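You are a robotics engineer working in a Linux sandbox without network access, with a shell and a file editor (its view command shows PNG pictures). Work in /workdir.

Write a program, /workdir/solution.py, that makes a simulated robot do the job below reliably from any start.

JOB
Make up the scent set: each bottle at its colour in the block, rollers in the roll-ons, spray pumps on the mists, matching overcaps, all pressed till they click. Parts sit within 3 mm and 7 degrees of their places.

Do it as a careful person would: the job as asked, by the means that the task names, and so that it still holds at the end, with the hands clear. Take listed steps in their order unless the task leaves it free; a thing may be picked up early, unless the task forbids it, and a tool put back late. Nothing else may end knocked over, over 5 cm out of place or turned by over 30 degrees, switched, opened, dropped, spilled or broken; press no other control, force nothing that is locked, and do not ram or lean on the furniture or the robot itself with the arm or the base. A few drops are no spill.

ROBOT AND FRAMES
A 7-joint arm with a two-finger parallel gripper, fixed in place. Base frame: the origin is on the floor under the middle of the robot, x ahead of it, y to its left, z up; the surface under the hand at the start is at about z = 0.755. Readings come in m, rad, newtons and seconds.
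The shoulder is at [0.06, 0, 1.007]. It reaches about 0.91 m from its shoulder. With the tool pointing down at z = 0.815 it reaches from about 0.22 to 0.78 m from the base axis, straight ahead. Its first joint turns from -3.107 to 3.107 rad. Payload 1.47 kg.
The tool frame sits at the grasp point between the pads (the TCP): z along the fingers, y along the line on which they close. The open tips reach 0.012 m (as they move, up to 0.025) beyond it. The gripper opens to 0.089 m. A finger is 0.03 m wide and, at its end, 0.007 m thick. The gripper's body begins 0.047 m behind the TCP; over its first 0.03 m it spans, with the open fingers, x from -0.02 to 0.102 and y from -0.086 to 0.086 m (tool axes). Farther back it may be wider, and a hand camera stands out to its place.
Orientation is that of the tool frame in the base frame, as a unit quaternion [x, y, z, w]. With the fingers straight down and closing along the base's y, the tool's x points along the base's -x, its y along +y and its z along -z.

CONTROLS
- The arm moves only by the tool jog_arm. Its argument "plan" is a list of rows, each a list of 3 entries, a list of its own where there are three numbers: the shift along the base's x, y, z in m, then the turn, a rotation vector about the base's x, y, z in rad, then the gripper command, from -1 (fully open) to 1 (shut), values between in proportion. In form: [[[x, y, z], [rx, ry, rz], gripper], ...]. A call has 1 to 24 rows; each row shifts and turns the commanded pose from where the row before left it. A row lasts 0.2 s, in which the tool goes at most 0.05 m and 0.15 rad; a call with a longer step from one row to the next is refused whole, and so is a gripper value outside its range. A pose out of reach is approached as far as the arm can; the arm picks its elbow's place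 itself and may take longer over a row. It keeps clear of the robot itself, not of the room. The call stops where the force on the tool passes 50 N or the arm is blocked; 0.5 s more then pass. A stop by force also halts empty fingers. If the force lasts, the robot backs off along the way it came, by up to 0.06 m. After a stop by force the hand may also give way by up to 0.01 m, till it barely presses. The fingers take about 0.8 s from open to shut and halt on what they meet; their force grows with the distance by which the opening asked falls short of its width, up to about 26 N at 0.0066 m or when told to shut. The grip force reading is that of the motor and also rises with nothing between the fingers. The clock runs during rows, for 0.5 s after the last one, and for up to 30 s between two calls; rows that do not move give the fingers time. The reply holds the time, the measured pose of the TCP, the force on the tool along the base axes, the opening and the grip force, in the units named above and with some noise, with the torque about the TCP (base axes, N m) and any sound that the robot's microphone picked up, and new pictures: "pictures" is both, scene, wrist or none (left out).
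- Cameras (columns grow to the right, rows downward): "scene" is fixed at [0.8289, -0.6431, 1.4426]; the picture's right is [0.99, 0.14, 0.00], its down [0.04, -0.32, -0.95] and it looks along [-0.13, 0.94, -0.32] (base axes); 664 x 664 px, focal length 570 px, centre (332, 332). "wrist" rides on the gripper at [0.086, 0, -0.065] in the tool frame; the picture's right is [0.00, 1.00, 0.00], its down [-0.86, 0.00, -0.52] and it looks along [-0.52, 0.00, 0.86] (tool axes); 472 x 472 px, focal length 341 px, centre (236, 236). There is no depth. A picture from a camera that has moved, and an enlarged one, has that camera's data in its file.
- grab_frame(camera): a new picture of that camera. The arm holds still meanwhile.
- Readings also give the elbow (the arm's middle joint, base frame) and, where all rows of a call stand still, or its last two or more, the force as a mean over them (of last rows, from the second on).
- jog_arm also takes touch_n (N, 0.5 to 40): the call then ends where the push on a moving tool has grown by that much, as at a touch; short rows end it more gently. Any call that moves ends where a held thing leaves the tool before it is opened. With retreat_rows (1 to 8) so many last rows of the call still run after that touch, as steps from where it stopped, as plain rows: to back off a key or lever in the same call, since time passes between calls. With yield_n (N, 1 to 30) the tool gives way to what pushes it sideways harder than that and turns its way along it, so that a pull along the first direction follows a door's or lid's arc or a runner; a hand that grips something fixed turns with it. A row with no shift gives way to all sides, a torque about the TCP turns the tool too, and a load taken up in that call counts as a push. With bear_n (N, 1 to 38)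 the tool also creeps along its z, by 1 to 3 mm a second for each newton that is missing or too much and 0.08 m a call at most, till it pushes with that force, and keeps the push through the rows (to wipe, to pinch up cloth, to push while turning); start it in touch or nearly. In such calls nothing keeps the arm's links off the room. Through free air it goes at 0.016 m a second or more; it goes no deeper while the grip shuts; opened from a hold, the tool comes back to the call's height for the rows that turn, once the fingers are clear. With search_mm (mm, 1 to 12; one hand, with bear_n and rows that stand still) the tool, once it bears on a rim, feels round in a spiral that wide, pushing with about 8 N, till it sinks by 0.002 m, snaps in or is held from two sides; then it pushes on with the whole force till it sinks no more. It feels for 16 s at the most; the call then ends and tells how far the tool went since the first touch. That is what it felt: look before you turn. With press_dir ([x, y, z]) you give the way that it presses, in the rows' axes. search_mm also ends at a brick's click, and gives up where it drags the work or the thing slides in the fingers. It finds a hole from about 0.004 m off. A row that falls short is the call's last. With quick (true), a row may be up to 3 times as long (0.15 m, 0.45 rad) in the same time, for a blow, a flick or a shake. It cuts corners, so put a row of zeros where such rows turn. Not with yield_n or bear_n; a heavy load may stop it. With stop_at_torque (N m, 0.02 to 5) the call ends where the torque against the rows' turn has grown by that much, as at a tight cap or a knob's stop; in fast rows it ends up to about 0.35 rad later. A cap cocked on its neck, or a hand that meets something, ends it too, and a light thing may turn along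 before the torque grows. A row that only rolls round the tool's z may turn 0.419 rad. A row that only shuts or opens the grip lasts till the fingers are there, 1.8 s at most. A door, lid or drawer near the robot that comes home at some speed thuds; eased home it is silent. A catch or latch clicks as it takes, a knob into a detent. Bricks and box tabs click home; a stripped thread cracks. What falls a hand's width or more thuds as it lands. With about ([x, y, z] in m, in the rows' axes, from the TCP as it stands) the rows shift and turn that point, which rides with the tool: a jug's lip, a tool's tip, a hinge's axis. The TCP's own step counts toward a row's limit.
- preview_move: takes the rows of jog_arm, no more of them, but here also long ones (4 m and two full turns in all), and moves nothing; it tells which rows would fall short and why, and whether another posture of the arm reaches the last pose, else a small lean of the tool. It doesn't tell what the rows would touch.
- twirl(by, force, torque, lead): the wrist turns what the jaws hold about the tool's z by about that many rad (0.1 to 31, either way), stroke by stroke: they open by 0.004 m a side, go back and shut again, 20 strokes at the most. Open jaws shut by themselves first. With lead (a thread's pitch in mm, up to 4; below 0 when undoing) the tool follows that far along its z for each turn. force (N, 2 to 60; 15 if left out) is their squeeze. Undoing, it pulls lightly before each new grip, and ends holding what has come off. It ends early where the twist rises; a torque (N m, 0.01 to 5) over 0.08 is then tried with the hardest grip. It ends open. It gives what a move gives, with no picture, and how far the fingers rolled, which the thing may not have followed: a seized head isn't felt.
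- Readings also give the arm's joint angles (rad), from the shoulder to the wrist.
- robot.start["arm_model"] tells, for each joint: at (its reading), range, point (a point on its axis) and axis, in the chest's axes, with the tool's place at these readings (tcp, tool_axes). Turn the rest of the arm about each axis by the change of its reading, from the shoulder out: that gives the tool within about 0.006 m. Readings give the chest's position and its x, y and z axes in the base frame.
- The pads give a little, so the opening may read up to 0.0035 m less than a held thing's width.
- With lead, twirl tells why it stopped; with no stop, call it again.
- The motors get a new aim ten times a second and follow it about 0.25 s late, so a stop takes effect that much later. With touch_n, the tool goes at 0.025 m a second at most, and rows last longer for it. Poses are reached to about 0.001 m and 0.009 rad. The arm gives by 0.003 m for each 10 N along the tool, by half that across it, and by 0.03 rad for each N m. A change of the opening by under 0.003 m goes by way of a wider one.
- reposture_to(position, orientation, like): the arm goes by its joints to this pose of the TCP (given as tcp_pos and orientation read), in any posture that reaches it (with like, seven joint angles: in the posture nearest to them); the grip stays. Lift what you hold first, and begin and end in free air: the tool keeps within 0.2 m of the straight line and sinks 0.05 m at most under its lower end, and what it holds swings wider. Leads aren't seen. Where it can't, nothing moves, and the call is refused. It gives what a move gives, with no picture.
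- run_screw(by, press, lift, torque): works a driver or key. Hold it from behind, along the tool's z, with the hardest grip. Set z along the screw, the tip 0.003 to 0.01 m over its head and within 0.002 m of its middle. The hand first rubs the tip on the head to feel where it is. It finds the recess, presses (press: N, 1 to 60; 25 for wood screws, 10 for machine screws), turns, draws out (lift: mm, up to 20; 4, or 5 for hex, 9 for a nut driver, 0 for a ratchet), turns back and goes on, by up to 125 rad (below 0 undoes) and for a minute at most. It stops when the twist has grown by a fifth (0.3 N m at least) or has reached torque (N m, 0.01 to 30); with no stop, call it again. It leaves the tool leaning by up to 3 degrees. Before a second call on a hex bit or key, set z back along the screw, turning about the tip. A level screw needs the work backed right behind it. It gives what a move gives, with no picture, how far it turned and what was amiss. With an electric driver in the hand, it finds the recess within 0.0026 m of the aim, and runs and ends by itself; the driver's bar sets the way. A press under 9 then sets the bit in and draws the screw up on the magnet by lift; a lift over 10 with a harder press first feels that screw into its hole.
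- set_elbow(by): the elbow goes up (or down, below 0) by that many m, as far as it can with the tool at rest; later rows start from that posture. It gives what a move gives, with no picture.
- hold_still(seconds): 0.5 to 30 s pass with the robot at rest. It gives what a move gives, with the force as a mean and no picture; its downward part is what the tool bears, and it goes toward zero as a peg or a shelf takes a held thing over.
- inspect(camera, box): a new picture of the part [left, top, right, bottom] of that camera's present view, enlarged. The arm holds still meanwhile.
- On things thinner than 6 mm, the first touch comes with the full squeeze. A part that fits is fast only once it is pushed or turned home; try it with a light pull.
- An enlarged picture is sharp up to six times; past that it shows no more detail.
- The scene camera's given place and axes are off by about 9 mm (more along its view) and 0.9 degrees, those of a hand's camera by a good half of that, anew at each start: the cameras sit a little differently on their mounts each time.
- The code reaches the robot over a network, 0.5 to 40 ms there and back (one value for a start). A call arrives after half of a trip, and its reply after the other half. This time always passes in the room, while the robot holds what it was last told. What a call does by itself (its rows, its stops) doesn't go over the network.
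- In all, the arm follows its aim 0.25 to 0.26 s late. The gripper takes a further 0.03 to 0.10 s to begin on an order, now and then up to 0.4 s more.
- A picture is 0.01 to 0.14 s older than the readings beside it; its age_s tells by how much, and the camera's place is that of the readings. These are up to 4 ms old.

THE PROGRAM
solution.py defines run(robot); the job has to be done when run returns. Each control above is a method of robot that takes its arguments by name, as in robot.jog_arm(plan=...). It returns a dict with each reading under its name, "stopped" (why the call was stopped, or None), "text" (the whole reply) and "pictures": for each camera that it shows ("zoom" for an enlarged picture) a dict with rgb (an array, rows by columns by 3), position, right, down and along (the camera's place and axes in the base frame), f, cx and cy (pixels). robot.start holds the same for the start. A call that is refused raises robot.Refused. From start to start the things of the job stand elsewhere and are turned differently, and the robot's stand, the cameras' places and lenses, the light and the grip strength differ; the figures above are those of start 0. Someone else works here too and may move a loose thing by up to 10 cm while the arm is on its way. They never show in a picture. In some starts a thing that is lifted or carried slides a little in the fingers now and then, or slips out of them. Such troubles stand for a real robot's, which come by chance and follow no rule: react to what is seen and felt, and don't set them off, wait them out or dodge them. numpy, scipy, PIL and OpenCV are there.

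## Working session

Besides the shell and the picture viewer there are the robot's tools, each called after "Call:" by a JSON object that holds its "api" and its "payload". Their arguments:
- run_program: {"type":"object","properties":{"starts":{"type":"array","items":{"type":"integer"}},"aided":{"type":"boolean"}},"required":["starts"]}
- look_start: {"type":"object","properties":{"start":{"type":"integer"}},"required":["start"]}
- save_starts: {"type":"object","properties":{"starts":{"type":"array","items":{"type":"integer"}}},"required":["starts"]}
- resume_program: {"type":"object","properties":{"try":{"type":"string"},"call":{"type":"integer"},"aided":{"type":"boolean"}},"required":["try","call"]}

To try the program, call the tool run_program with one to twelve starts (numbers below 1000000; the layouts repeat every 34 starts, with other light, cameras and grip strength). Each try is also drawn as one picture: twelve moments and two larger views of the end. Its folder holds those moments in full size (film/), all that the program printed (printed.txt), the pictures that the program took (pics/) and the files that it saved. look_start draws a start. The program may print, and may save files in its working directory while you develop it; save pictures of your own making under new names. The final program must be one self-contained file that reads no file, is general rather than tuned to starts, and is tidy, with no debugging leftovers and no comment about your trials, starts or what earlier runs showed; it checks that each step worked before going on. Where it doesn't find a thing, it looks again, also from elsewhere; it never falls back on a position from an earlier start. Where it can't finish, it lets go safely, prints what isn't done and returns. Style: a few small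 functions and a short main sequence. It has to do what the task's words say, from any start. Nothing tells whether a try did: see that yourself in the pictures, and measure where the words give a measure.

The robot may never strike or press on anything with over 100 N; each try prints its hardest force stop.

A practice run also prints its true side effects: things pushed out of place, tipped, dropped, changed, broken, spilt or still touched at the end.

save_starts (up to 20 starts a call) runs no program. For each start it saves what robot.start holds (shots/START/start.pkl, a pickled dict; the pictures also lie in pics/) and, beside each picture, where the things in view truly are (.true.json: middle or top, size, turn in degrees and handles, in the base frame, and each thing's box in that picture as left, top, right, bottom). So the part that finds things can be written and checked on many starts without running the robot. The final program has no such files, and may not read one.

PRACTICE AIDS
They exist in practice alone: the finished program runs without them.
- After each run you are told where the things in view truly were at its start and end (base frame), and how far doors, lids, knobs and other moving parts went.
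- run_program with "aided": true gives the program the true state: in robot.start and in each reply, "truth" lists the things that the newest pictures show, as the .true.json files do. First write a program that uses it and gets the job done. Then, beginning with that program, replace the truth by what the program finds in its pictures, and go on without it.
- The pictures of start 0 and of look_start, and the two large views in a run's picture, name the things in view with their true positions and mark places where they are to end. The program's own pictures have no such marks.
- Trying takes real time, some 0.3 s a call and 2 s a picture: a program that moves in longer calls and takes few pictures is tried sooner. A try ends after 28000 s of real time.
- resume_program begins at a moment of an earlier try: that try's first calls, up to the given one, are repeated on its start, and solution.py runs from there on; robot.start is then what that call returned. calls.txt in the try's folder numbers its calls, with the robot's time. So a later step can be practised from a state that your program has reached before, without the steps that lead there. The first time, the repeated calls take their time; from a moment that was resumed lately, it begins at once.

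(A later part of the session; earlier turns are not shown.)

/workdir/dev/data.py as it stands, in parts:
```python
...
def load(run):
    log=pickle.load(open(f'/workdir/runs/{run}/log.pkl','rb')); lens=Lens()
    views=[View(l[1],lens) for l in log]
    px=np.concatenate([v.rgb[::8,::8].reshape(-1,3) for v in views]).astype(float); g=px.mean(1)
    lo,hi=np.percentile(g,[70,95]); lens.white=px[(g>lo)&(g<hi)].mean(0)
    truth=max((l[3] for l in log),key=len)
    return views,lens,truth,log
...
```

```bash
cd /workdir/runs; for s in 35 37 34 38 39 40 42 46 50 60 48 61; do echo $s $(tail -1 012_start$s/log.txt); done; grep -v "^\[[0-9]* [0-9]*s\] fit \|^\[[0-9]* [0-9]*s\] rej\| block " 012_start35/log.txt | cut -c1-190
```

```text
35 [681 1078s] END cpu 144 real 1809
37 [521 803s] END cpu 112 real 1353
34 [1106 1501s] END cpu 301 real 2345
38 [896 1314s] END cpu 197 real 2240
39 [740 1113s] END cpu 161 real 1738
40 [854 1501s] END cpu 168 real 2615
42 [533 822s] END cpu 114 real 1320
46 [564 891s] END cpu 114 real 1453
50 [917 1502s] END cpu 246 real 2347
60 [976 1506s] END cpu 291 real 2393
48 [611 953s] END cpu 124 real 1536
61 [542 807s] END cpu 113 real 1330
[194 259s] SURVEY cpu 68 table 755.1 15 loose; missing []
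[194 259s] GRASP bottle pink [ 54.9 698.  794.9] ax 0 sc 0.71 cost 0.04 direct w 24 tilt 0 roll 0 a 0 [ 1.   0.  18.5] t 1.4
[197 276s]  inplace1 0.74 bottle pink [ 54.9 698.  794.9] ax 0 sc 0.71 ~pink scent bottle d[0.9 0.  0.9] tilt 0
[201 283s]  picked w 23.1
[208 292s]  held bottle pink [234.1 601.4 890.3] ax 0 sc 0.71 shift [0. 0. 0.] ang 0.0 ~pink scent bottle d[ 0.1 -0.6  0.3] tilt 0
[210 296s]    jog_arm {'touch_n': 3} heard None |  2: the force on the tool changed by as much a | F [-0.1  0.  -0.5] z 828.6
[211 304s]    jog_arm {'bear_n': 8} heard None |  7: it sank and bears again, or is held from t | F [ 0.  -0.1 -1. ] z 814.5
[211 304s]  INSERT bottle pink short 0.7 False
[216 309s]  inplace1 0.65 bottle pink [233.  601.8 794.1] ax 0 sc 0.00 ~pink scent bottle d[ 1.  -0.2  0.1] tilt 0
[216 309s] GRASP bottle yellow [135.6 637.5 794.6] ax 0 sc 0.75 cost 0.05 direct w 24 tilt 0 roll 0 a 0 [ 1.   0.  18.5] t 1.2
[219 314s]  inplace1 0.77 bottle yellow [135.6 637.5 794.6] ax 0 sc 0.75 ~yellow scent bottle d[0.6 0.5 0.6] tilt 0
[223 321s]  picked w 23.5
[229 328s]  held bottle yellow [289.9 520.  890.6] ax 0 sc 0.75 shift [0. 0. 0.] ang 0.0 ~yellow scent bottle d[-0.1  0.   0.6] tilt 1
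[231 333s]    jog_arm {'touch_n': 3} heard None |  1: the force on the tool changed by as much a | F [0.9 0.6 1. ] z 831.6
[232 342s]    jog_arm {'bear_n': 8} heard None |  7: it sank and bears again, or is held from t | F [-0.3 -1.2  1.3] z 813.5
[232 342s]  INSERT bottle yellow short 0.5 False
[237 346s]  inplace1 0.67 bottle yellow [289.9 519.5 794.1] ax 0 sc 0.00 ~yellow scent bottle d[ 0.9 -0.5  0.1] tilt 0
[237 346s] GRASP bottle purple [ 13.9 648.6 794.5] ax 0 sc 0.78 cost 0.06 direct w 24 tilt 0 roll 0 a 0 [ 1.  -0.  18.5] t 1.6
[240 351s]  inplace1 0.76 bottle purple [ 13.9 648.6 794.5] ax 0 sc 0.78 ~purple scent bottle d[0.9 0.6 0.5] tilt 0
[244 358s]  picked w 23.8
[250 366s]  held bottle purple [317.6 479.  891. ] ax 0 sc 0.78 shift [0. 0. 0.] ang 0.0 ~purple scent bottle d[-0.4 -0.   0. ] tilt 0
[252 388s]  INSERT bottle purple short 0.2 False
[257 394s]  inplace1 0.32 bottle purple [318.2 478.6 794.1] ax 0 sc 0.00 ~purple scent bottle d[2.2 4.6 0.1] tilt 0
[263 401s]  inplace3 0.23 bottle purple [318.2 478.6 794.1] ax 0 sc 0.00 ~purple scent bottle d[2.2 4.6 0.1] tilt 0
[263 401s] SETBACK a bottle did not go home
[263 401s] GRASP bottle purple [315.  473.5 794.3] ax 2 sc 0.60 cost 1.59 direct w 24 tilt 9 roll 0 a 7 [-0.   0.  19.5] t 5.4
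[266 410s]  inplace1 0.55 bottle purple [315.  473.5 794.3] ax 2 sc 0.60 ~purple scent bottle d[-1.  -0.5  0.3] tilt 0
[270 418s]  picked w 23.5
[276 426s]  SLID bottle purple [315.3 476.9 889.6] ax 2 sc 0.60 shift [ 0.5  1.2 -1.3] ang 1.7 ~purple scent bottle d[ 0.3 -0.1  0.6] tilt 1
[278 432s]    jog_arm {'touch_n': 3} heard None |  2: the force on the tool changed by as much a | F [ 0.3 -0.1  0.3] z 814.2
[278 432s]  INSERT bottle purple short 0.2 False
[283 437s]  inplace1 0.60 bottle purple [315.4 475.3 794.1] ax 0 sc 0.00 ~purple scent bottle d[-0.6  0.3  0.1] tilt 0
[283 437s] GRASP bottle blue [190.2 462.1 786. ] ax 0 sc 0.78 cost 0.05 direct w 24 tilt 0 roll 0 a 0 [ 1.   0.  18.5] t 1.4
[286 441s]  inplace1 0.74 bottle blue [190.2 462.1 786. ] ax 0 sc 0.78 ~blue scent bottle d[1.2 0.1 1. ] tilt 0
[290 448s]  picked w 24.1
[296 456s]  held bottle blue [260.4 559.  890.8] ax 0 sc 0.78 shift [0. 0. 0.] ang 0.0 ~blue scent bottle d[0.4 1.  0.8] tilt 0
[298 462s]    jog_arm {'touch_n': 3} heard None |  2: the force on the tool changed by as much a | F [-1.2  0.2  1.2] z 811.9
[298 462s]  INSERT bottle blue short 1.1 False
[303 466s]  inplace1 0.65 bottle blue [261.1 558.5 794.1] ax 0 sc 0.00 ~blue scent bottle d[0.1 0.5 0.1] tilt 0
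[303 466s] GRASP bottle green [ 16.1 802.1 784.6] ax 0 sc 0.68 cost 0.48 direct w 24 tilt 30 roll 0 a 30 [-6.   0.  21.5] t 1.3
[306 470s]  inplace1 0.47 bottle green [ 16.1 802.1 784.6] ax 0 sc 0.68 ~green scent bottle d[ 0.1  0.1 -0.4] tilt 0
[319 494s]  picked w 23.4
[325 504s]  held bottle green [343.4 433.3 890.8] ax 0 sc 0.66 shift [0. 0. 0.] ang 0.0 ~green scent bottle d[0.4 0.3 0.8] tilt 0
[327 509s]    jog_arm {'touch_n': 3} heard None |  1: the force on the tool changed by as much a | F [ 0.7 -0.9  0.5] z 832.4
[328 527s]  INSERT bottle green short 0.2 False
[333 532s]  inplace1 0.29 bottle green [343.8 433.6 794.1] ax 0 sc 0.00 ~green scent bottle d[1.8 4.6 0.1] tilt 0
[339 539s]  inplace3 0.22 bottle green [343.8 433.6 794.1] ax 0 sc 0.00 ~green scent bottle d[1.8 4.6 0.1] tilt 0
[339 539s] SETBACK a bottle did not go home
[339 539s] GRASP bottle green [342.1 428.9 794.4] ax 1 sc 0.60 cost 1.57 direct w 24 tilt 1 roll -0 a 0 [ 5.  -0.  18.5] t 5.5
[342 549s]  inplace1 0.61 bottle green [342.1 428.9 794.4] ax 1 sc 0.60 ~green scent bottle d[ 0.1 -0.1  0.4] tilt 0
[346 556s]  picked w 23.4
[352 563s]  held bottle green [343.8 429.9 890.6] ax 0 sc 0.60 shift [0. 0. 0.] ang 0.0 ~green scent bottle d[-0.2 -0.1  0.6] tilt 1
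[354 569s]    jog_arm {'touch_n': 3} heard None |  2: the force on the tool changed by as much a | F [-0.8 -0.5  0.5] z 813.7
[354 569s]  INSERT bottle green short 0.2 False
[359 574s]  inplace1 0.64 bottle green [342.6 430.1 794.1] ax 0 sc 0.00 ~green scent bottle d[0.6 1.1 0.1] tilt 0
[359 574s] GRASP roller None [289.4 325.6 767.6] ax 0 sc 0.74 cost 1.02 direct w 14 tilt 0 roll 0 a 0 [ 0.   0.  21.5] t 1.0
[362 578s]  inplace1 0.79 roller None [289.4 325.6 767.6] ax 0 sc 0.74 ~roller ball plug d[0.4 0.6 0.6] tilt 0
[366 586s]  picked w 14.5
[372 594s]  held roller None [236.1 598.6 872. ] ax 0 sc 0.74 shift [0. 0. 0.] ang 0.0 ~roller ball plug d[0.1 0.6 1. ] tilt 0
[374 597s]    jog_arm {'touch_n': 3} heard snap |  1: the force on the tool changed by as much a | F [ 0.3  1.1 -0.5] z 850.8
[374 597s]  INSERT roller pink short 0.7 True
[379 603s]  inplace1 0.80 roller None [234.8 598.2 828.3] ax 0 sc 0.00 ~roller ball plug d[0.8 1.2 0.3] tilt 0
[379 603s] GRASP roller None [663.4 167.9 767.3] ax 0 sc 0.74 cost 1.02 direct w 14 tilt 0 roll 0 a 0 [ 0.   0.  21.5] t 0.7
[382 607s]  inplace1 0.70 roller None [663.4 167.9 767.3] ax 0 sc 0.74 ~roller ball plug d[0.4 0.9 0.3] tilt 0
[386 615s]  picked w 14.3
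[392 622s]  held roller None [289.4 514.  871.5] ax 0 sc 0.74 shift [0. 0. 0.] ang 0.0 ~roller ball plug d[0.4 1.  0.5] tilt 1
[394 626s]    jog_arm {'touch_n': 3} heard snap |  1: the force on the tool changed by as much a | F [ 0.2  1.1 -1. ] z 851.8
[394 626s]  INSERT roller yellow short 0.6 True
[399 631s]  inplace1 0.80 roller None [288.9 514.  828.3] ax 0 sc 0.00 ~roller ball plug d[0.9 1.  0.3] tilt 0
[399 631s] GRASP roller None [272.5 374.7 767.1] ax 0 sc 0.73 cost 1.01 direct w 14 tilt 0 roll 0 a 0 [ 0.   0.  21.5] t 0.7
[402 634s]  inplace1 0.72 roller None [272.5 374.7 767.1] ax 0 sc 0.73 ~roller ball plug d[0.5 0.7 0.1] tilt 0
[406 642s]  picked w 13.8
[412 650s]  held roller None [341.4 428.1 872.4] ax 0 sc 0.73 shift [0. 0. 0.] ang 0.0 ~roller ball plug d[0.4 0.1 1.4] tilt 0
[414 653s]    jog_arm {'touch_n': 3} heard snap |  1: the force on the tool changed by as much a | F [-0.2 -0.2  0. ] z 851.3
[414 653s]  INSERT roller green short 1.5 True
[419 658s]  inplace1 0.81 roller None [342.5 429.8 828.3] ax 0 sc 0.00 ~roller ball plug d[0.5 0.8 0.3] tilt 0
[419 658s] GRASP spray  None [505.1 164.8 800.8] ax 0 sc 0.66 cost 0.44 direct w 19 tilt 0 roll 0 a 0 [ 0.   0.  33.5] t 1.2
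[422 664s]  inplace1 0.58 spray  None [505.1 164.8 800.8] ax 0 sc 0.66 ~spray pump d[ 1.1 -0.2  0.8] tilt 0
[426 670s]  picked w 18.4
[432 678s]  held spray  None [262.  557.  896.5] ax 0 sc 0.66 shift [0. 0. 0.] ang 0.0 ~spray pump d[-0.   1.   0.5] tilt 1
[434 684s]    jog_arm {'touch_n': 3} heard snap |  3: the force on the tool changed by as much a | F [-1.3  0.9  0.3] z 838.7
[434 684s]  INSERT spray pump blue short 2.0 True
[439 689s]  inplace1 0.62 spray  None [261.6 556.3 804.9] ax 0 sc 0.00 ~spray pump d[-0.4  1.3 -1.1] tilt 0
[439 689s] GRASP spray  None [467.7 176.4 773.9] ax 90 sc 0.82 cost 3.67 RESTAGE w 3 tilt 0 roll 0 a -90 [-17.    0.   18.5] t 1.5
[442 694s]  inplace1 0.83 spray  None [467.7 176.4 773.9] ax 90 sc 0.82 ~spray pump d[-0.3 -0.6  0.9] tilt 90
[444 698s]    jog_arm {'touch_n': 3} heard None |  3: the force on the tool changed by as much a | F [-0.3  0.3  1.6] z 834.6
[454 711s] SETBACK the fingers met something on the way
[454 711s] GRASP spray  None [469.  177.5 774. ] ax 90 sc 0.76 cost 6.26 RESTAGE w 3 tilt 30 roll -30 a -90 [-17.    0.   22.5] t 2.9
[457 720s]  inplace1 0.90 spray  None [469.  177.5 774. ] ax 90 sc 0.76 ~spray pump d[1.  0.5 1. ] tilt 90
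[462 730s]  picked w 3.3
[464 732s]  held spray  None [458.1 166.2 940.1] ax 90 sc 0.76 shift [0. 0. 0.] ang 0.0 ~spray pump d[ 0.1 -0.8  0.1] tilt 90
[467 742s]    jog_arm {'touch_n': 3} heard None |  5: the force on the tool changed by as much a | F [-0.6 -0.3  0.2] z 785.9
[477 755s]  LAID DOWN
[477 755s] GRASP spray  None [139.7 506.5 764.5] ax 90 sc 0.90 cost 2.02 direct w 19 tilt 60 roll -0 a -30 [ 0.   0.  35.5] t 0.5
[480 762s]  inplace1 0.86 spray  None [139.7 506.5 764.5] ax 90 sc 0.90 ~spray pump d[0.7 0.5 0.5] tilt 90
[484 770s]  picked w 18.8
[486 772s] REFUSED reposture_to it found no way there; nothing moved
[486 772s] SETBACK a move was refused: it found no way there; nothing moved
[487 772s] REFUSED reposture_to it found no way there; nothing moved
[487 772s] SETBACK a move was refused: it found no way there; nothing moved
[488 772s]  held spray  None [140.7 505.2 917.4] ax 90 sc 0.90 shift [0. 0. 0.] ang 0.0 ~spray pump d[-0.3  1.2  0.4] tilt 89
[491 779s]    jog_arm {'touch_n': 3} heard None |  5: the force on the tool changed by as much a | F [-0.4 -0.5  1.6] z 781.5
[501 793s]  LAID DOWN
[501 793s] GRASP spray  None [140.2 506.3 765.1] ax 90 sc 0.90 cost 2.02 direct w 19 tilt 60 roll -0 a -30 [ 0.   0.  35.5] t 0.5
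[504 799s]  inplace1 0.84 spray  None [140.2 506.3 765.1] ax 90 sc 0.90 ~spray pump d[1.2 0.3 1.1] tilt 90
[508 808s]  picked w 19.2
[510 809s] REFUSED reposture_to it found no way there; nothing moved
[510 809s] SETBACK a move was refused: it found no way there; nothing moved
[511 809s] REFUSED reposture_to it found no way there; nothing moved
[511 809s] SETBACK a move was refused: it found no way there; nothing moved
[512 809s]  held spray  None [139.8 506.5 920.8] ax 90 sc 0.90 shift [0. 0. 0.] ang 0.0 ~spray pump d[-0.2  1.5  0.8] tilt 87
[515 817s]    jog_arm {'touch_n': 3} heard None |  5: the force on the tool changed by as much a | F [-0.3 -0.6  1.4] z 782.2
[525 831s]  LAID DOWN
[525 831s] GRASP spray  None [140.5 505.8 764.4] ax 90 sc 0.88 cost 2.02 direct w 19 tilt 60 roll -0 a -30 [ 0.  -0.  35.5] t 0.4
[528 837s]  inplace1 0.85 spray  None [140.5 505.8 764.4] ax 90 sc 0.88 ~spray pump d[0.5 0.8 0.4] tilt 90
[532 846s]  picked w 18.8
[534 847s] REFUSED reposture_to it found no way there; nothing moved
[534 847s] SETBACK a move was refused: it found no way there; nothing moved
[535 847s] REFUSED reposture_to it found no way there; nothing moved
[535 847s] SETBACK a move was refused: it found no way there; nothing moved
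[536 847s]  held spray  None [138.8 506.5 920. ] ax 90 sc 0.88 shift [0. 0. 0.] ang 0.0 ~spray pump d[0.8 0.5 1. ] tilt 88
[539 855s]    jog_arm {'touch_n': 3} heard None |  5: the force on the tool changed by as much a | F [-0.2 -0.4  0.3] z 783.3
[549 868s]  LAID DOWN
[549 868s] GRASP spray  None [137.5 505.4 764.7] ax 90 sc 0.88 cost 2.09 direct w 19 tilt 53 roll -0 a -38 [ 2.   0.  35.5] t 0.5
[552 875s]  inplace1 0.87 spray  None [137.5 505.4 764.7] ax 90 sc 0.88 ~spray pump d[0.5 0.4 0.7] tilt 90
[556 883s]  picked w 18.5
[558 885s] REFUSED reposture_to it found no way there; nothing moved
[558 885s] SETBACK a move was refused: it found no way there; nothing moved
[559 885s] REFUSED reposture_to it found no way there; nothing moved
[559 885s] SETBACK a move was refused: it found no way there; nothing moved
[560 885s]  held spray  None [136.7 506.6 918.5] ax 90 sc 0.88 shift [0. 0. 0.] ang 0.0 ~spray pump d[-0.3  0.6  0.5] tilt 89
[563 893s]    jog_arm {'touch_n': 3} heard None |  5: the force on the tool changed by as much a | F [ 0.1 -0.9  0.2] z 784.4
[573 906s]  LAID DOWN
[573 906s] GRASP spray  None [140.9 505.1 764.6] ax 90 sc 0.89 cost 2.03 direct w 19 tilt 60 roll -0 a -30 [ 0.  -0.  35.5] t 0.6
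[576 912s]  inplace1 0.85 spray  None [140.9 505.1 764.6] ax 90 sc 0.89 ~spray pump d[0.9 0.1 0.6] tilt 90
[580 921s]  picked w 19.0
[582 922s] REFUSED reposture_to it found no way there; nothing moved
[582 922s] SETBACK a move was refused: it found no way there; nothing moved
[583 922s] REFUSED reposture_to it found no way there; nothing moved
[583 922s] SETBACK a move was refused: it found no way there; nothing moved
[584 922s]  held spray  None [139.5 504.  920.1] ax 90 sc 0.89 shift [0. 0. 0.] ang 0.0 ~spray pump d[0.5 1.  1.1] tilt 87
[587 930s]    jog_arm {'touch_n': 3} heard None |  5: the force on the tool changed by as much a | F [-0.2 -0.6  0.9] z 782.5
[597 944s]  LAID DOWN
[597 944s] GRASP overca blue [414.3 387.7 782.8] ax 0 sc 0.74 cost 0.01 direct w 25 tilt 0 roll 0 a 0 [0.  0.  9.5] t 2.8
[600 952s]  inplace1 0.76 overca blue [414.3 387.7 782.8] ax 0 sc 0.74 ~blue overcap d[0.3 0.7 0.8] tilt 0
[604 960s]  picked w 24.3
[610 968s]  SLID overca blue [260.9 554.2 878.4] ax 4 sc 0.74 shift [-0.  -1.6 -0.5] ang 3.5 ~blue overcap d[-0.1 -0.8 -0.6] tilt 0
[612 972s]    jog_arm {'touch_n': 3} heard None |  2: the force on the tool changed by as much a | F [ 0.1 -0.5  0.9] z 841.7
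[613 973s]    jog_arm {'bear_n': 18} heard snap |  | F [-0.4 -3.6 19. ] z 840.0
[613 973s]  INSERT overcap blue short -0.5 True
[618 979s]  inplace1 0.70 overca blue [262.  556.  831.1] ax 0 sc 0.00 ~blue overcap d[1.  1.  0.1] tilt 0
[618 979s] GRASP overca pink [485.6 247.5 780.6] ax 0 sc 0.81 cost 0.01 direct w 25 tilt 0 roll 0 a 0 [-1.  -0.  10.5] t 2.2
[621 984s]  inplace1 0.79 overca pink [485.6 247.5 780.6] ax 0 sc 0.81 ~pink overcap d[-0.4 -0.5  0.6] tilt 0
[625 993s]  picked w 24.9
[631 1000s]  held overca pink [235.8 599.  877.5] ax 0 sc 0.81 shift [0. 0. 0.] ang 0.0 ~pink overcap d[-0.2  1.   0.5] tilt 0
[633 1004s]    jog_arm {'touch_n': 3} heard None |  2: the force on the tool changed by as much a | F [-1.1  0.   0.6] z 838.6
[634 1006s]    jog_arm {'bear_n': 18} heard snap |  | F [-3.1 -7.7 19.4] z 837.3
[634 1006s]  INSERT overcap pink short 0.1 True
[639 1012s]  inplace1 0.85 overca pink [235.2 598.4 829.1] ax 0 sc 0.00 ~pink overcap d[1.2 0.4 0.1] tilt 0
[639 1012s] GRASP overca yellow [553.4 206.7 780.3] ax 0 sc 0.99 cost 0.03 direct w 25 tilt 0 roll 0 a 0 [ 1.   0.  10.5] t 2.9
[642 1018s]  inplace1 0.75 overca yellow [553.4 206.7 780.3] ax 0 sc 0.99 ~yellow overcap d[ 0.4 -2.3  0.3] tilt 0
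[646 1026s]  picked w 23.9
[652 1034s]  held overca yellow [287.4 514.2 876. ] ax 0 sc 0.99 shift [0. 0. 0.] ang 0.0 ~yellow overcap d[ 0.4 -0.8 -0. ] tilt 0
[654 1038s]    jog_arm {'touch_n': 3} heard None |  2: the force on the tool changed by as much a | F [-0.5 -0.5  0.3] z 840.9
[655 1040s]    jog_arm {'bear_n': 18} heard snap |  | F [-4.4 -6.5 17.3] z 839.2
[655 1040s]  INSERT overcap yellow short -0.9 True
[660 1045s]  inplace1 0.78 overca yellow [288.7 514.1 829.1] ax 0 sc 0.00 ~yellow overcap d[-0.3  0.1  0.1] tilt 0
[660 1045s] GRASP overca green [543.7 358.2 771.9] ax 0 sc 0.72 cost 0.04 direct w 25 tilt 0 roll 0 a 0 [ 2.   0.  15.5] t 2.0
[663 1050s]  inplace1 0.71 overca green [543.7 358.2 771.9] ax 0 sc 0.72 ~green overcap d[0.7 0.2 0.9] tilt 0
[667 1058s]  picked w 24.2
[673 1066s]  held overca green [342.4 429.  875.6] ax 0 sc 0.72 shift [0. 0. 0.] ang 0.0 ~green overcap d[0.4 1.  0.6] tilt 0
[675 1070s]    jog_arm {'touch_n': 3} heard None |  2: the force on the tool changed by as much a | F [-0.2 -0.7  1.7] z 843.4
[676 1072s]    jog_arm {'bear_n': 18} heard snap |  | F [-4.3 -6.3 17.2] z 842.0
[676 1072s]  INSERT overcap green short -0.4 True
[681 1078s]  inplace1 0.67 overca green [342.7 429.7 829.1] ax 0 sc 0.00 ~green overcap d[ 0.7 -0.3  0.1] tilt 0
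[681 1078s] END cpu 144 real 1809
```

```bash
cd /workdir/dev; cat > lg.py <<'E'
"""lg.py run_start [from to]: compact log; without a range only the abnormal cycles"""
import sys,re
def short(l):
    l=l.rstrip().replace('the force on the tool changed by as much a','T').replace('jog_arm ','').replace(' heard None','').replace('shift [0. 0. 0.] ang 0.0 ','').replace(' scent','').replace(' None','').replace(' ball plug','').replace("'touch_n': ",'t').replace("'bear_n': ",'b').replace('the fingers ','').replace('reposture_to it found no way there; nothing moved','').replace('it sank and bears again, or is held from t','sank')
    l=re.sub(r' +',' ',l); l=re.sub(r'\[(\d+) \d+s\]',r'\1',l); return l.replace('[ ','[')
L=[short(l) for l in open(f'/workdir/runs/{sys.argv[1]}/log.txt')]
num=lambda l:int(l.split()[0]) if l.split()[0].isdigit() else 0
if len(sys.argv)>3:
    for l in L:
        if int(sys.argv[2])<=num(l)<=int(sys.argv[3]): print(l)
else:
    cyc=[[]]
    for l in L:
        if ' GRASP' in l: cyc.append([])
        cyc[-1].append(l)
    for c in cyc:
        if any(k in l for l in c for k in ('SETBACK','REFUSED','Traceback')):
            for l in c:
                if not re.match(r'\d+ (block|picked|rej|inplace1 0\.[6-9])',l) and 'SETBACK a move was' not in l and not (c is cyc[0] and ' fit ' in l): print(l)
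E
cat > cl.py <<'E'
import sys,pickle,numpy as np
np.set_printoptions(precision=1,suppress=True,linewidth=200)
from scipy.spatial.transform import Rotation
C=pickle.load(open(f'/workdir/runs/{sys.argv[1]}/calls.pkl','rb'))
for n in range(int(sys.argv[2]),int(sys.argv[3])+1):
    name,kw,r=C[n-1]
    a={k:v for k,v in kw.items() if k not in('plan','box','camera','like','orientation','position','press_dir')}
    if 'plan' in kw: a['n']=len(kw['plan']); a['d']=(np.sum([p[0] for p in kw['plan']],0)*1e3).round(1).tolist(); a['g']=round((1-kw['plan'][0][2])/2*89,1)
    if 'position' in kw: a['to']=(np.array(kw['position'])*1e3).round().tolist(); a['like']=np.round(kw['like'],2).tolist()
    if 'refused' in r: print(n,name[:7],a,'REFUSED'); continue
    R=Rotation.from_quat(r['orientation']).as_matrix()
    print(n,name[:7],a,'%.1fs'%r['clock'],np.array(r['tcp_pos'])*1e3,'F',np.array(r['ft_force']),'w %.1f'%(r['gripper_width']*1e3),r.get('heard') or '',(r.get('stopped') or '')[14:70],*(['q',np.round(r['joint angles'],2).tolist()] if '-q' in sys.argv else []),*([r['text']] if '-t' in sys.argv else []))
E
python cl.py 012_start35 208 211; python cl.py 012_start35 250 252 -t;  python cl.py 012_start35 483 487 -q
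```

```text
483 jog_arm {'n': 1, 'd': [0.0, 0.0, 0.0], 'g': 0.0} 768.5s [132.7 477.6 781.4] F [ 0.6 -0.3 -1. ] w 18.8   q [1.45, 0.73, 0.08, 2.64, 0.22, -1.26, -0.0]
484 jog_arm {'n': 4, 'd': [0.1, -0.0, 25.0], 'g': 0.0} 769.8s [131.1 477.1 807.5] F [-0.3  0.  -0.2] w 18.8   q [1.45, 0.61, 0.09, 2.68, 0.24, -1.2, -0.01]
485 jog_arm {'n': 6, 'd': [0.0, 0.0, 129.1], 'g': 0.0} 771.6s [132.8 476.4 934.5] F [-0.4 -0.3 -0.4] w 18.8   q [1.45, 0.03, 0.13, 2.81, 0.36, -0.75, -0.12]
486 repostu {'to': [184.0, 447.0, 963.0], 'like': [1.34, -0.19, 0.07, 2.36, -0.46, 0.73, 1.15]} REFUSED
487 repostu {'to': [95.0, 503.0, 953.0], 'like': [1.39, -0.08, 0.1, 2.59, -0.05, -0.01, 0.51]} REFUSEDTraceback (most recent call last):
  File "/workdir/dev/cl.py", line 11, in <module>
    R=Rotation.from_quat(r['orientation']).as_matrix()
                         ~^^^^^^^^^^^^^^^
KeyError: 'orientation'
Traceback (most recent call last):
  File "/workdir/dev/cl.py", line 11, in <module>
    R=Rotation.from_quat(r['orientation']).as_matrix()
                         ~^^^^^^^^^^^^^^^
KeyError: 'orientation'
```

```bash
cd /workdir/dev; sed -i "s/^    R=Rotation.*$/    if 'tcp_pos' not in r: continue/" cl.py; python cl.py 012_start35 208 211; python cl.py 012_start35 251 252 -t; cat > t28.py <<'E'
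import pickle,glob,numpy as np
np.set_printoptions(precision=2,suppress=True,linewidth=200)
for d in sorted(glob.glob('/workdir/runs/012*')):
    C=pickle.load(open(d+'/calls.pkl','rb')); last=None; n0=0
    for n,(name,kw,r) in enumerate(C,1):
        if 'refused' in r:
            if not(d.endswith('35') and n>500): print(d[-2:],n,np.array(last['joint angles']),np.array(last['tcp_pos']),'->',np.array(kw.get('like')),np.array(kw.get('position')),r['refused'][:30] if 'no way' not in r['refused'] else '')
        elif 'tcp_pos' in r: last=r
E
python t28.py; python -c "
import pickle;s=pickle.load(open('/workdir/runs/012_start35/start.pkl','rb'));print(s['arm_model']['range'])"
```

```text
209 jog_arm {'touch_n': 3, 'n': 3, 'd': [-1.2, 0.5, -72.6], 'g': 0.0} 295.2s [232.2 602.8 837.1] F [ 0.6 -0.2  0.7] w 23.1  
210 jog_arm {'touch_n': 3, 'n': 2, 'd': [0.7, -1.5, -27.3], 'g': 0.0} 296.4s [232.5 601.7 828.6] F [-0.1  0.  -0.5] w 23.1   2: the force on the tool changed by as much as was aske
211 jog_arm {'bear_n': 8, 'search_mm': 4, 'n': 7, 'd': [0.0, 0.0, 0.0], 'g': 0.0} 303.6s [230.4 601.5 814.5] F [ 0.  -0.1 -1. ] w 23.1   7: it sank and bears again, or is held from two sides; 
251 jog_arm {'touch_n': 3, 'n': 3, 'd': [0.7, -0.4, -73.4], 'g': 0.0} 369.8s [318.7 476.8 834.3] F [-0.3  0.2 -0.2] w 23.8   clock: 369.8
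tcp_pos: [0.3187, 0.4768, 0.8343]
orientation: [0.706, 0.708, 0.0, 0.0]
ft_force: [-0.3, 0.2, -0.2]
wrist_torque: [-0.01, 0.0, -0.06]
gripper_width: 0.0238
grasp_force: 27.8
joint angles: [1.054, 0.4, 0.021, 1.916, -0.012, 0.826, -0.492]
elbow: [0.1405, 0.1398, 1.2585]
joints allow a turn about the tool's z of: [4.189, -3.142]
chest position: [0.0, 0.0, 1.007]
chest axes: [[1.0, 0.0, 0.0], [0.0, 1.0, 0.0], [0.0, 0.0, 1.0]]
252 jog_arm {'bear_n': 8, 'search_mm': 4, 'n': 7, 'd': [0.0, 0.0, 0.0], 'g': 0.0} 388.2s [314.7 472.8 814.2] F [ 5.9 10.   4.5] w 23.8   clock: 388.2
tcp_pos: [0.3147, 0.4728, 0.8142]
orientation: [0.698, 0.716, 0.013, -0.003]
ft_force: [5.9, 10.0, 4.5]
mean force: [-0.89, -0.03, 6.97]
wrist_torque: [0.27, -0.19, -0.01]
gripper_width: 0.0238
grasp_force: 28.3
joint angles: [1.028, 0.405, 0.052, 1.984, -0.031, 0.726, -0.497]
elbow: [0.1392, 0.1402, 1.2577]
joints allow a turn about the tool's z of: [4.189, -3.142]
the tool went since the first touch: [-0.0036, -0.0043, 0.0002]
chest position: [0.0001, 0.0002, 1.007]
chest axes: [[1.0, 0.0, -0.0001], [0.0, 1.0, -0.0002], [0.0001, 0.0002, 1.0]]
34 818 [ 0.74  0.47  0.06  1.5  -0.03  1.17 -1.52] [0.48 0.43 0.94] -> [ 2.14 -0.63 -0.    2.69  0.    1.08 -1.48] [-0.09  0.24  0.94] 
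34 820 [ 1.28 -0.08  0.19  2.09 -0.    1.13 -1.52] [0.11 0.44 0.98] -> [ 2.14 -0.63 -0.    2.69  0.    1.08 -1.48] [-0.09  0.24  0.94] 
34 1007 [ 0.42  0.72  0.02  1.16 -0.03  0.96 -1.54] [0.72 0.3  0.95] -> [ 2.09 -0.67 -0.    2.71  0.    1.1  -1.47] [-0.08  0.24  0.94] 
34 1009 [ 1.19  0.03  0.08  1.94 -0.02  1.03 -1.5 ] [0.22 0.49 1.01] -> [ 2.09 -0.67 -0.    2.71  0.    1.1  -1.47] [-0.08  0.24  0.94] 
35 486 [ 1.45  0.03  0.13  2.81  0.36 -0.75 -0.12] [0.13 0.48 0.93] -> [ 1.34 -0.19  0.07  2.36 -0.46  0.73  1.15] [0.18 0.45 0.96] 
35 487 [ 1.45  0.03  0.13  2.81  0.36 -0.75 -0.12] [0.13 0.48 0.93] -> [ 1.39 -0.08  0.1   2.59 -0.05 -0.01  0.51] [0.1  0.5  0.95] 
38 225 [ 1.28  0.72  0.04  1.13 -0.04  1.14 -1.53] [0.25 0.67 0.94] -> [ 2.33 -0.53  0.    2.63  0.    1.04 -1.49] [-0.15  0.22  0.93] 
38 227 [ 1.74  0.09  0.09  1.88 -0.02  1.09 -1.5 ] [-0.07  0.5   0.99] -> [ 2.33 -0.53  0.    2.63  0.    1.04 -1.49] [-0.15  0.22  0.93] 
38 366 [1.2  0.72 0.   1.12 0.   1.15 1.55] [0.31 0.65 0.94] -> [ 2.1  -0.52  0.    2.62  0.    1.04  1.49] [-0.1   0.27  0.93] 
38 368 [ 1.64  0.1   0.01  1.87 -0.    1.09  1.52] [0.02 0.52 0.99] -> [ 2.1  -0.52  0.    2.62  0.    1.04  1.49] [-0.1   0.27  0.93] 
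38 850 [ 0.74 -0.07  0.15  2.41  1.38  0.31  1.46] [0.39 0.4  0.94] -> [ 0.92 -0.24 -0.24  2.59  1.48  0.03 -1.6 ] [0.46 0.24 0.94] 
38 852 [ 0.79 -0.2  -0.02  2.52  1.24  0.19  0.12] [0.43 0.32 0.96] -> [ 0.92 -0.24 -0.24  2.59  1.48  0.03 -1.6 ] [0.46 0.24 0.94] 
38 854 [ 0.79 -0.2  -0.02  2.52  1.24  0.19  0.12] [0.43 0.32 0.96] -> [ 0.92 -0.24 -0.24  2.59  1.48  0.03 -1.6 ] [0.46 0.24 0.94] 
39 361 [ 1.49  0.75 -0.23  1.58  0.1  -0.19  0.42] [0.28 0.76 0.95] -> [ 0.19  0.44  0.17  1.77  0.84  1.54 -2.29] [0.43 0.33 0.94] 
40 244 [ 0.87 -0.27  0.02  2.48 -0.02  0.51  0.04] [0.35 0.36 0.97] -> [ 0.47  0.11  0.15  2.44 -0.37 -0.35  0.23] [0.5  0.38 0.96] 
60 344 [ 1.05 -0.38  0.08  2.56 -0.1   0.55  0.28] [0.25 0.39 0.97] -> [ 1.09 -0.01  0.01  2.61  0.12 -0.37 -0.08] [0.32 0.47 0.96] 
[[-3.05433, 3.05433], [-2.02458, 2.05949], [-3.05433, 3.05433], [-0.05236, 3.15905], [-3.05433, 3.05433], [-1.65806, 3.10669], [-3.05433, 3.05433]]
```

```bash
cd /workdir/dev; python cl.py 012_start35 247 251;  python cl.py 012_start35 324 328; cat > t29.py <<'E'
import pickle,glob,numpy as np,collections
np.set_printoptions(precision=2,suppress=True,linewidth=200)
E=collections.defaultdict(list)
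for d in sorted(glob.glob('/workdir/runs/012*')):
    C=pickle.load(open(d+'/calls.pkl','rb')); last=None; cmd=None; pk=''
    for n,(name,kw,r) in enumerate(C,1):
        if 'tcp_pos' not in r: continue
        p=np.array(r['tcp_pos'])
        if name=='reposture_to': cmd=np.array(kw['position']); E['rep'].append(np.r_[p-cmd,p-cmd]); pk='rep'
        elif name=='jog_arm':
            dd=np.sum([x[0] for x in kw['plan']],0)
            if r.get('stopped') or 'bear_n' in kw: cmd=None; pk='stop'
            elif np.linalg.norm(dd)>1e-4:
                k=('feel' if 'touch_n' in kw else 'move')+('up' if dd[2]>0 else 'dn')
                if cmd is not None: cmd=cmd+dd; E[pk+'>'+k].append(np.r_[p-last-dd,p-cmd])
                pk=k
        last=p
for k,v in E.items():
    v=np.array(v)*1e3; print(k.ljust(14),len(v),'goal err mean',v[:,:3].mean(0),'sd',v[:,:3].std(0),'| cmd err mean',v[:,3:].mean(0),'sd',v[:,3:].std(0))
E
python t29.py
```

```text
248 repostu {'to': [318.0, 478.0, 960.0], 'like': [1.08, 0.25, -0.0, 1.75, -0.0, 1.14, -0.49]} 364.7s [318.7 478.  960. ] F [ 0.7  0.2 -0.3] w 23.8  
249 jog_arm {'n': 4, 'd': [-0.5, 0.3, -50.0], 'g': 0.0} 366.1s [317.5 478.7 910.9] F [-0.1 -1.1  0.2] w 23.8  
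251 jog_arm {'touch_n': 3, 'n': 3, 'd': [0.7, -0.4, -73.4], 'g': 0.0} 369.8s [318.7 476.8 834.3] F [-0.3  0.2 -0.2] w 23.8  
324 jog_arm {'n': 4, 'd': [-0.4, -0.2, -50.1], 'g': 0.0} 503.8s [344.7 427.9 912.2] F [ 0.5 -0.8  0.9] w 23.4  
326 jog_arm {'touch_n': 3, 'n': 3, 'd': [0.6, 0.4, -73.1], 'g': 0.0} 507.5s [345.9 427.8 838.3] F [-0.2 -0.6 -0.3] w 23.4  
327 jog_arm {'touch_n': 3, 'n': 2, 'd': [-0.6, 0.5, -26.7], 'g': 0.0} 508.6s [345.8 428.3 832.4] F [ 0.7 -0.9  0.5] w 23.4   1: the force on the tool changed by as much as was aske
328 jog_arm {'bear_n': 8, 'search_mm': 4, 'n': 7, 'd': [0.0, 0.0, 0.0], 'g': 0.0} 526.9s [343.8 423.4 815.8] F [-4.   1.1 13.2] w 23.4  
rep            2845 goal err mean [-0.01  0.01  0.01] sd [0.59 0.59 0.38] | cmd err mean [-0.01  0.01  0.01] sd [0.59 0.59 0.38]
rep>movedn     474 goal err mean [-0.05 -0.08 -0.02] sd [0.78 0.78 0.8 ] | cmd err mean [ 0.02 -0.02  0.  ] sd [0.66 0.64 0.72]
movedn>feeldn  418 goal err mean [-0.07 -0.03  0.1 ] sd [0.9  0.81 0.96] | cmd err mean [-0.07 -0.07  0.08] sd [0.79 0.74 0.83]
feeldn>moveup  220 goal err mean [ 0.07 -0.02 -0.26] sd [0.84 0.74 0.88] | cmd err mean [-0.07 -0.06  0.01] sd [0.58 0.58 0.6 ]
moveup>moveup  228 goal err mean [-0.14 -0.02 -0.16] sd [0.96 0.89 1.05] | cmd err mean [-0.24 -0.07 -0.13] sd [0.93 0.84 0.92]
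movedn>moveup  6 goal err mean [ 0.17 -0.27  0.34] sd [0.74 0.58 1.44] | cmd err mean [ 0.22 -0.03 -0.08] sd [0.43 0.73 0.26]
feeldn>feeldn  18 goal err mean [-0.29  0.03  0.11] sd [0.92 0.87 0.76] | cmd err mean [-0.06  0.01  0.3 ] sd [0.83 0.95 0.87]
```

```bash
cd /workdir/dev; python lg.py 012_start34 | grep -v "rej" | cut -c1-170 | head -40; echo; python lg.py 012_start38 | cut -c1-170 | grep -v " fit "
```

```text
397 GRASP roller [347.9 331.9 767.7] ax 0 sc 0.72 cost 1.02 direct w 14 tilt 0 roll 0 a 0 [0. 0. 21.5] t 0.8
413 SETBACK a roller is no longer where it was
527 fit [406. 294. 768.5] -> roller [400.8 298.9 763.4] ax 89 sc 0.60 8 ~roller d[1.8 0.9 1.4] tilt 90
611 SURVEY cpu 65 table 755.5 8 loose; missing [(None, 'roller')]
611 GRASP roller [400.8 298.9 763.4] ax 89 sc 0.60 cost 2.41 direct w 14 tilt 52 roll -0 a -38 [-10. -0. 23.5] t 0.6
624 held roller [461.8 403.4 875.9] ax 0 sc 0.60 ~roller d[1.8 0.4 1.9] tilt 2
626 {t3} heard snap | 1: T | F [-0.6 1. -0.8] z 842.4
626 INSERT roller green short 1.3 True
631 SETBACK no roller was found
818 REFUSED 
820 REFUSED 
1007 REFUSED 
1009 REFUSED 
1106 GUARD
1106 END cpu 301 real 2345

225 REFUSED 
227 REFUSED 
366 REFUSED 
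368 REFUSED 
458 SURVEY cpu 28 table 754.2 15 loose; missing []
642 GRASP spray [606.2 135.6 773.3] ax 90 sc 0.84 cost 4.72 RESTAGE w 3 tilt 15 roll -15 a 90 [27. -0. 24.5] t 3.3
659 SETBACK did not close on the part
813 GRASP overca blue [612.8 318.9 766.7] ax 89 sc 0.89 cost 1.57 direct w 25 tilt 44 roll -0 a -45 [-8. 0. 17.5] t 1.2
826 held overca blue [393.9 419.6 886.8] ax 0 sc 0.89 ~blue overcap d[-0.1 -0.4 0.8] tilt 179
828 {t3} | 1: T | F [1.1 0.8 0.1] z 867.3
829 INSERT overcap blue short 31.1 False
835 held overca blue [393.4 418.9 885.3] ax 0 sc 0.89 ~blue overcap d[-0.6 -0.1 1.3] tilt 179
837 {t3} | 1: T | F [-0.5 -0.1 0.4] z 867.0
838 INSERT overcap blue short 31.0 False
844 held overca blue [394.8 420.4 886. ] ax 0 sc 0.89 ~blue overcap d[-0.2 -0.6 1. ] tilt 179
846 {t3} | 1: T | F [-0.3 0.3 1.8] z 867.3
847 INSERT overcap blue short 31.2 False
847 SETBACK a overcap did not go in
849 held overca blue [391.5 417.6 931.5] ax 0 sc 0.89 ~blue overcap d[-0.5 -0.4 0.5] tilt 178
850 REFUSED 
852 REFUSED 
853 held overca blue [430.8 337.6 951.6] ax 61 sc 0.89 ~blue overcap d[-0.2 -0.4 0.6] tilt 118
854 REFUSED 
858 {t3} | 5: T | F [-0.2 0. -0.8] z 785.8
868 LAID DOWN
```

```bash
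cd /workdir/dev; python lg.py 012_start39 | cut -c1-150 | grep -v " fit "; echo ==40; python lg.py 012_start40 | cut -c1-150 | grep -v " fit " | head -60
```

```text
176 GRASP bottle yellow [277.5 672.6 795.7] ax 0 sc 0.68 cost 0.08 direct w 24 tilt 8 roll 0 a 7 [0. -0. 19.5] t 1.1
191 SETBACK met something on the way
251 GRASP bottle pink [284.8 787.7 766.1] ax 92 sc 0.73 cost 6.08 RESTAGE w 24 tilt 38 roll 15 a 128 [-9. 0. 26.5] t 0.9
257 {t3} | 1: T | F [0.7 0.3 0.3] z 800.1
267 SETBACK met something on the way
287 GRASP bottle pink [285.7 788.1 765.3] ax 91 sc 0.65 cost 9.17 RESTAGE w 24 tilt 53 roll 15 a 142 [-16. 0. 19.5] t 1.0
293 {t3} | 2: T | F [-0.2 0.2 0.7] z 798.1
303 SETBACK met something on the way
303 GRASP bottle pink [284.4 787.7 766.5] ax 92 sc 0.73 cost 11.49 RESTAGE w 24 tilt 38 roll 15 a 128 [-9. -0. 26.5] t 1.3
309 {t3} | 1: T | F [0.2 -0.1 -0.6] z 798.8
319 SETBACK met something on the way
319 GRASP bottle pink [284.9 788.1 766.5] ax 91 sc 0.68 cost 14.58 RESTAGE w 24 tilt 29 roll -0 a 120 [-4. -0. 27.5] t 1.2
324 {t3} | 4: T | F [-0.6 -0.7 0. ] z 801.4
334 SETBACK met something on the way
334 GRASP bottle pink [284.6 788.2 767.8] ax 91 sc 0.68 cost 16.05 RESTAGE w 24 tilt 53 roll -15 a 142 [-1. 0. 34.5] t 1.0
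340 {t3} | 1: T | F [-0.1 -1.3 -1.1] z 795.0
350 SETBACK met something on the way
350 GRASP bottle pink [284.3 787.7 767.6] ax 92 sc 0.71 cost 18.74 RESTAGE w 24 tilt 59 roll -15 a 150 [-5. 0. 34.5] t 1.3
360 held bottle pink [288.5 784.1 929. ] ax 92 sc 0.71 ~pink bottle d[0.5 0.1 1. ] tilt 90
361 REFUSED 
365 {t3} | 5: T | F [0.4 -0.1 1.1] z 790.8
375 LAID DOWN
484 GRASP spray [619.8 251.9 775.2] ax 90 sc 0.88 cost 3.67 RESTAGE w 3 tilt 0 roll 0 a 90 [18. -0. 21.5] t 1.1
500 SETBACK a spray pump is no longer where it was
578 SURVEY cpu 22 table 755.0 7 loose; missing []
661 GRASP overca pink [684.8 254. 779.6] ax 0 sc 0.70 cost 0.04 direct w 25 tilt 0 roll 0 a 0 [0. 0. 11.5] t 2.8
676 SETBACK met something on the way
==40
233 GRASP bottle green [404. 343.1 766.4] ax 91 sc 0.84 cost 1.67 direct w 24 tilt 38 roll -0 a 52 [-4. 0. 27.5] t 0.5
244 REFUSED 
248 SLID bottle green [509.2 395.1 889.8] ax 1 sc 0.84 shift [2.2 1.1 1. ] ang 1.3 ~green bottle d[1.2 0.1 1.8] tilt 0
250 {t3} | 2: T | F [-0.5 1.3 0.2] z 830.1
251 {b8} | 7: sank | F [0.6 0. 1.2] z 815.2
251 INSERT bottle green short 1.9 False
256 inplace1 0.58 bottle green [508.8 392.9 793.6] ax 0 sc 0.00 ~green bottle d[0.8 -0.1 -0.4] tilt 0
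527 GRASP overca yellow [826.4 171.9 766.8] ax 89 sc 0.93 cost 1.84 direct w 25 tilt 59 roll 0 a -30 [-11. 0. 12.5] t 1.0
540 held overca yellow [431.2 456.8 885.9] ax 0 sc 0.93 ~yellow overcap d[0.2 0.8 -0.1] tilt 179
542 {t3} | 1: T | F [0.5 0.6 -0.5] z 859.9
543 INSERT overcap yellow short 26.8 False
549 held overca yellow [431.3 457.6 883.4] ax 0 sc 0.93 ~yellow overcap d[0.3 -0.4 -0.6] tilt 179
551 {t3} | 1: T | F [-0.3 -0.8 -0.2] z 859.8
552 INSERT overcap yellow short 26.5 False
558 held overca yellow [432. 457.2 884.4] ax 0 sc 0.93 ~yellow overcap d[1. -0.8 -0.6] tilt 179
560 {t3} | 1: T | F [-0.1 0.4 -0.3] z 859.9
561 INSERT overcap yellow short 26.8 False
561 SETBACK a overcap did not go in
563 held overca yellow [431.4 455.2 927.6] ax 0 sc 0.93 ~yellow overcap d[0.4 -0.8 -0.4] tilt 179
566 {t3} | 6: T | F [0.2 -0.2 0.3] z 784.1
576 LAID DOWN
576 GRASP overca yellow [400.2 342.5 772.3] ax 0 sc 0.72 cost 0.06 direct w 25 tilt 0 roll 0 a 0 [1. -0. 14.5] t 4.1
589 held overca yellow [431.1 456.8 876.1] ax 0 sc 0.72 ~yellow overcap d[0.1 -0.2 0.1] tilt 180
591 {t3} | 1: T | F [0.7 0. -0.3] z 872.4
592 INSERT overcap yellow short 28.0 False
598 held overca yellow [432.6 457.2 876.3] ax 0 sc 0.72 ~yellow overcap d[-0.4 1.2 0.3] tilt 180
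600 {t3} | 1: T | F [-0.4 -0.1 0.2] z 872.3
601 INSERT overcap yellow short 28.3 False
607 held overca yellow [432.5 456.7 876.1] ax 0 sc 0.72 ~yellow overcap d[0.5 -0.3 1.1] tilt 180
609 {t3} | 1: T | F [-0.7 -0.3 0. ] z 872.3
610 INSERT overcap yellow short 28.2 False
610 SETBACK a overcap did not go in
612 held overca yellow [431.4 455.1 919.2] ax 0 sc 0.72 ~yellow overcap d[0.4 0.1 1.2] tilt 180
615 {t3} | 5: T | F [0.3 0.6 -0.2] z 788.0
625 LAID DOWN
625 GRASP overca yellow [403.7 341.8 772.1] ax 0 sc 0.77 cost 0.06 direct w 25 tilt 0 roll 0 a 0 [0. 0. 15.5] t 4.3
638 held overca yellow [432.3 457.6 876.3] ax 0 sc 0.77 ~yellow overcap d[0.3 -0.4 0.3] tilt 179
640 {t3} | 1: T | F [-1. 0. 1.1] z 871.0
641 INSERT overcap yellow short 27.8 False
647 held overca yellow [431.8 457.7 877.7] ax 0 sc 0.77 ~yellow overcap d[0.8 -0.3 0.7] tilt 180
649 {t3} | 1: T | F [0.1 0.4 0.1] z 870.8
650 INSERT overcap yellow short 27.9 False
656 SLID overca yellow [433.9 455.9 874.5] ax 1 sc 0.77 shift [1.7 -1.6 -0.7] ang 0.8 ~yellow overcap d[1.9 -1.1 -0.5] tilt 180
658 {t3} | 1: T | F [0.2 -0.1 0.5] z 870.9
659 INSERT overcap yellow short 27.0 False
659 SETBACK a overcap did not go in
661 held overca yellow [432.4 456.1 919.8] ax 0 sc 0.77 ~yellow overcap d[1.4 -0.9 -0.2] tilt 180
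664 {t3} | 5: T | F [0.5 1.1 0.6] z 786.7
674 LAID DOWN
674 GRASP overca yellow [404.4 344.9 772.1] ax 0 sc 0.76 cost 0.06 direct w 25 tilt 0 roll 0 a 0 [1. -0. 14.5] t 4.6
687 SLID overca yellow [433.5 456.3 875.1] ax 0 sc 0.76 shift [1.7 -0.7 -0.4] ang 0.5 ~yellow overcap d[1.5 0.3 0.1] tilt 179
689 {t3} | 1: T | F [0. 0.3 -0.2] z 870.5
690 INSERT overcap yellow short 27.5 False
696 SLID overca yellow [433.3 457.1 875.6] ax 0 sc 0.76 shift [0.5 1.5 -0.2] ang 0.3 ~yellow overcap d[0.3 0.1 0.6] tilt 179
698 {t3} | 1: T | F [-0.3 0.4 0.2] z 870.5
699 INSERT overcap yellow short 27.8 False
705 held overca yellow [432. 457.1 875.8] ax 0 sc 0.76 ~yellow overcap d[0. 0.1 0.8] tilt 179
707 {t3} | 1: T | F [0.8 0.8 0.6] z 870.8
708 INSERT overcap yellow short 27.4 False
708 SETBACK a overcap did not go in
```

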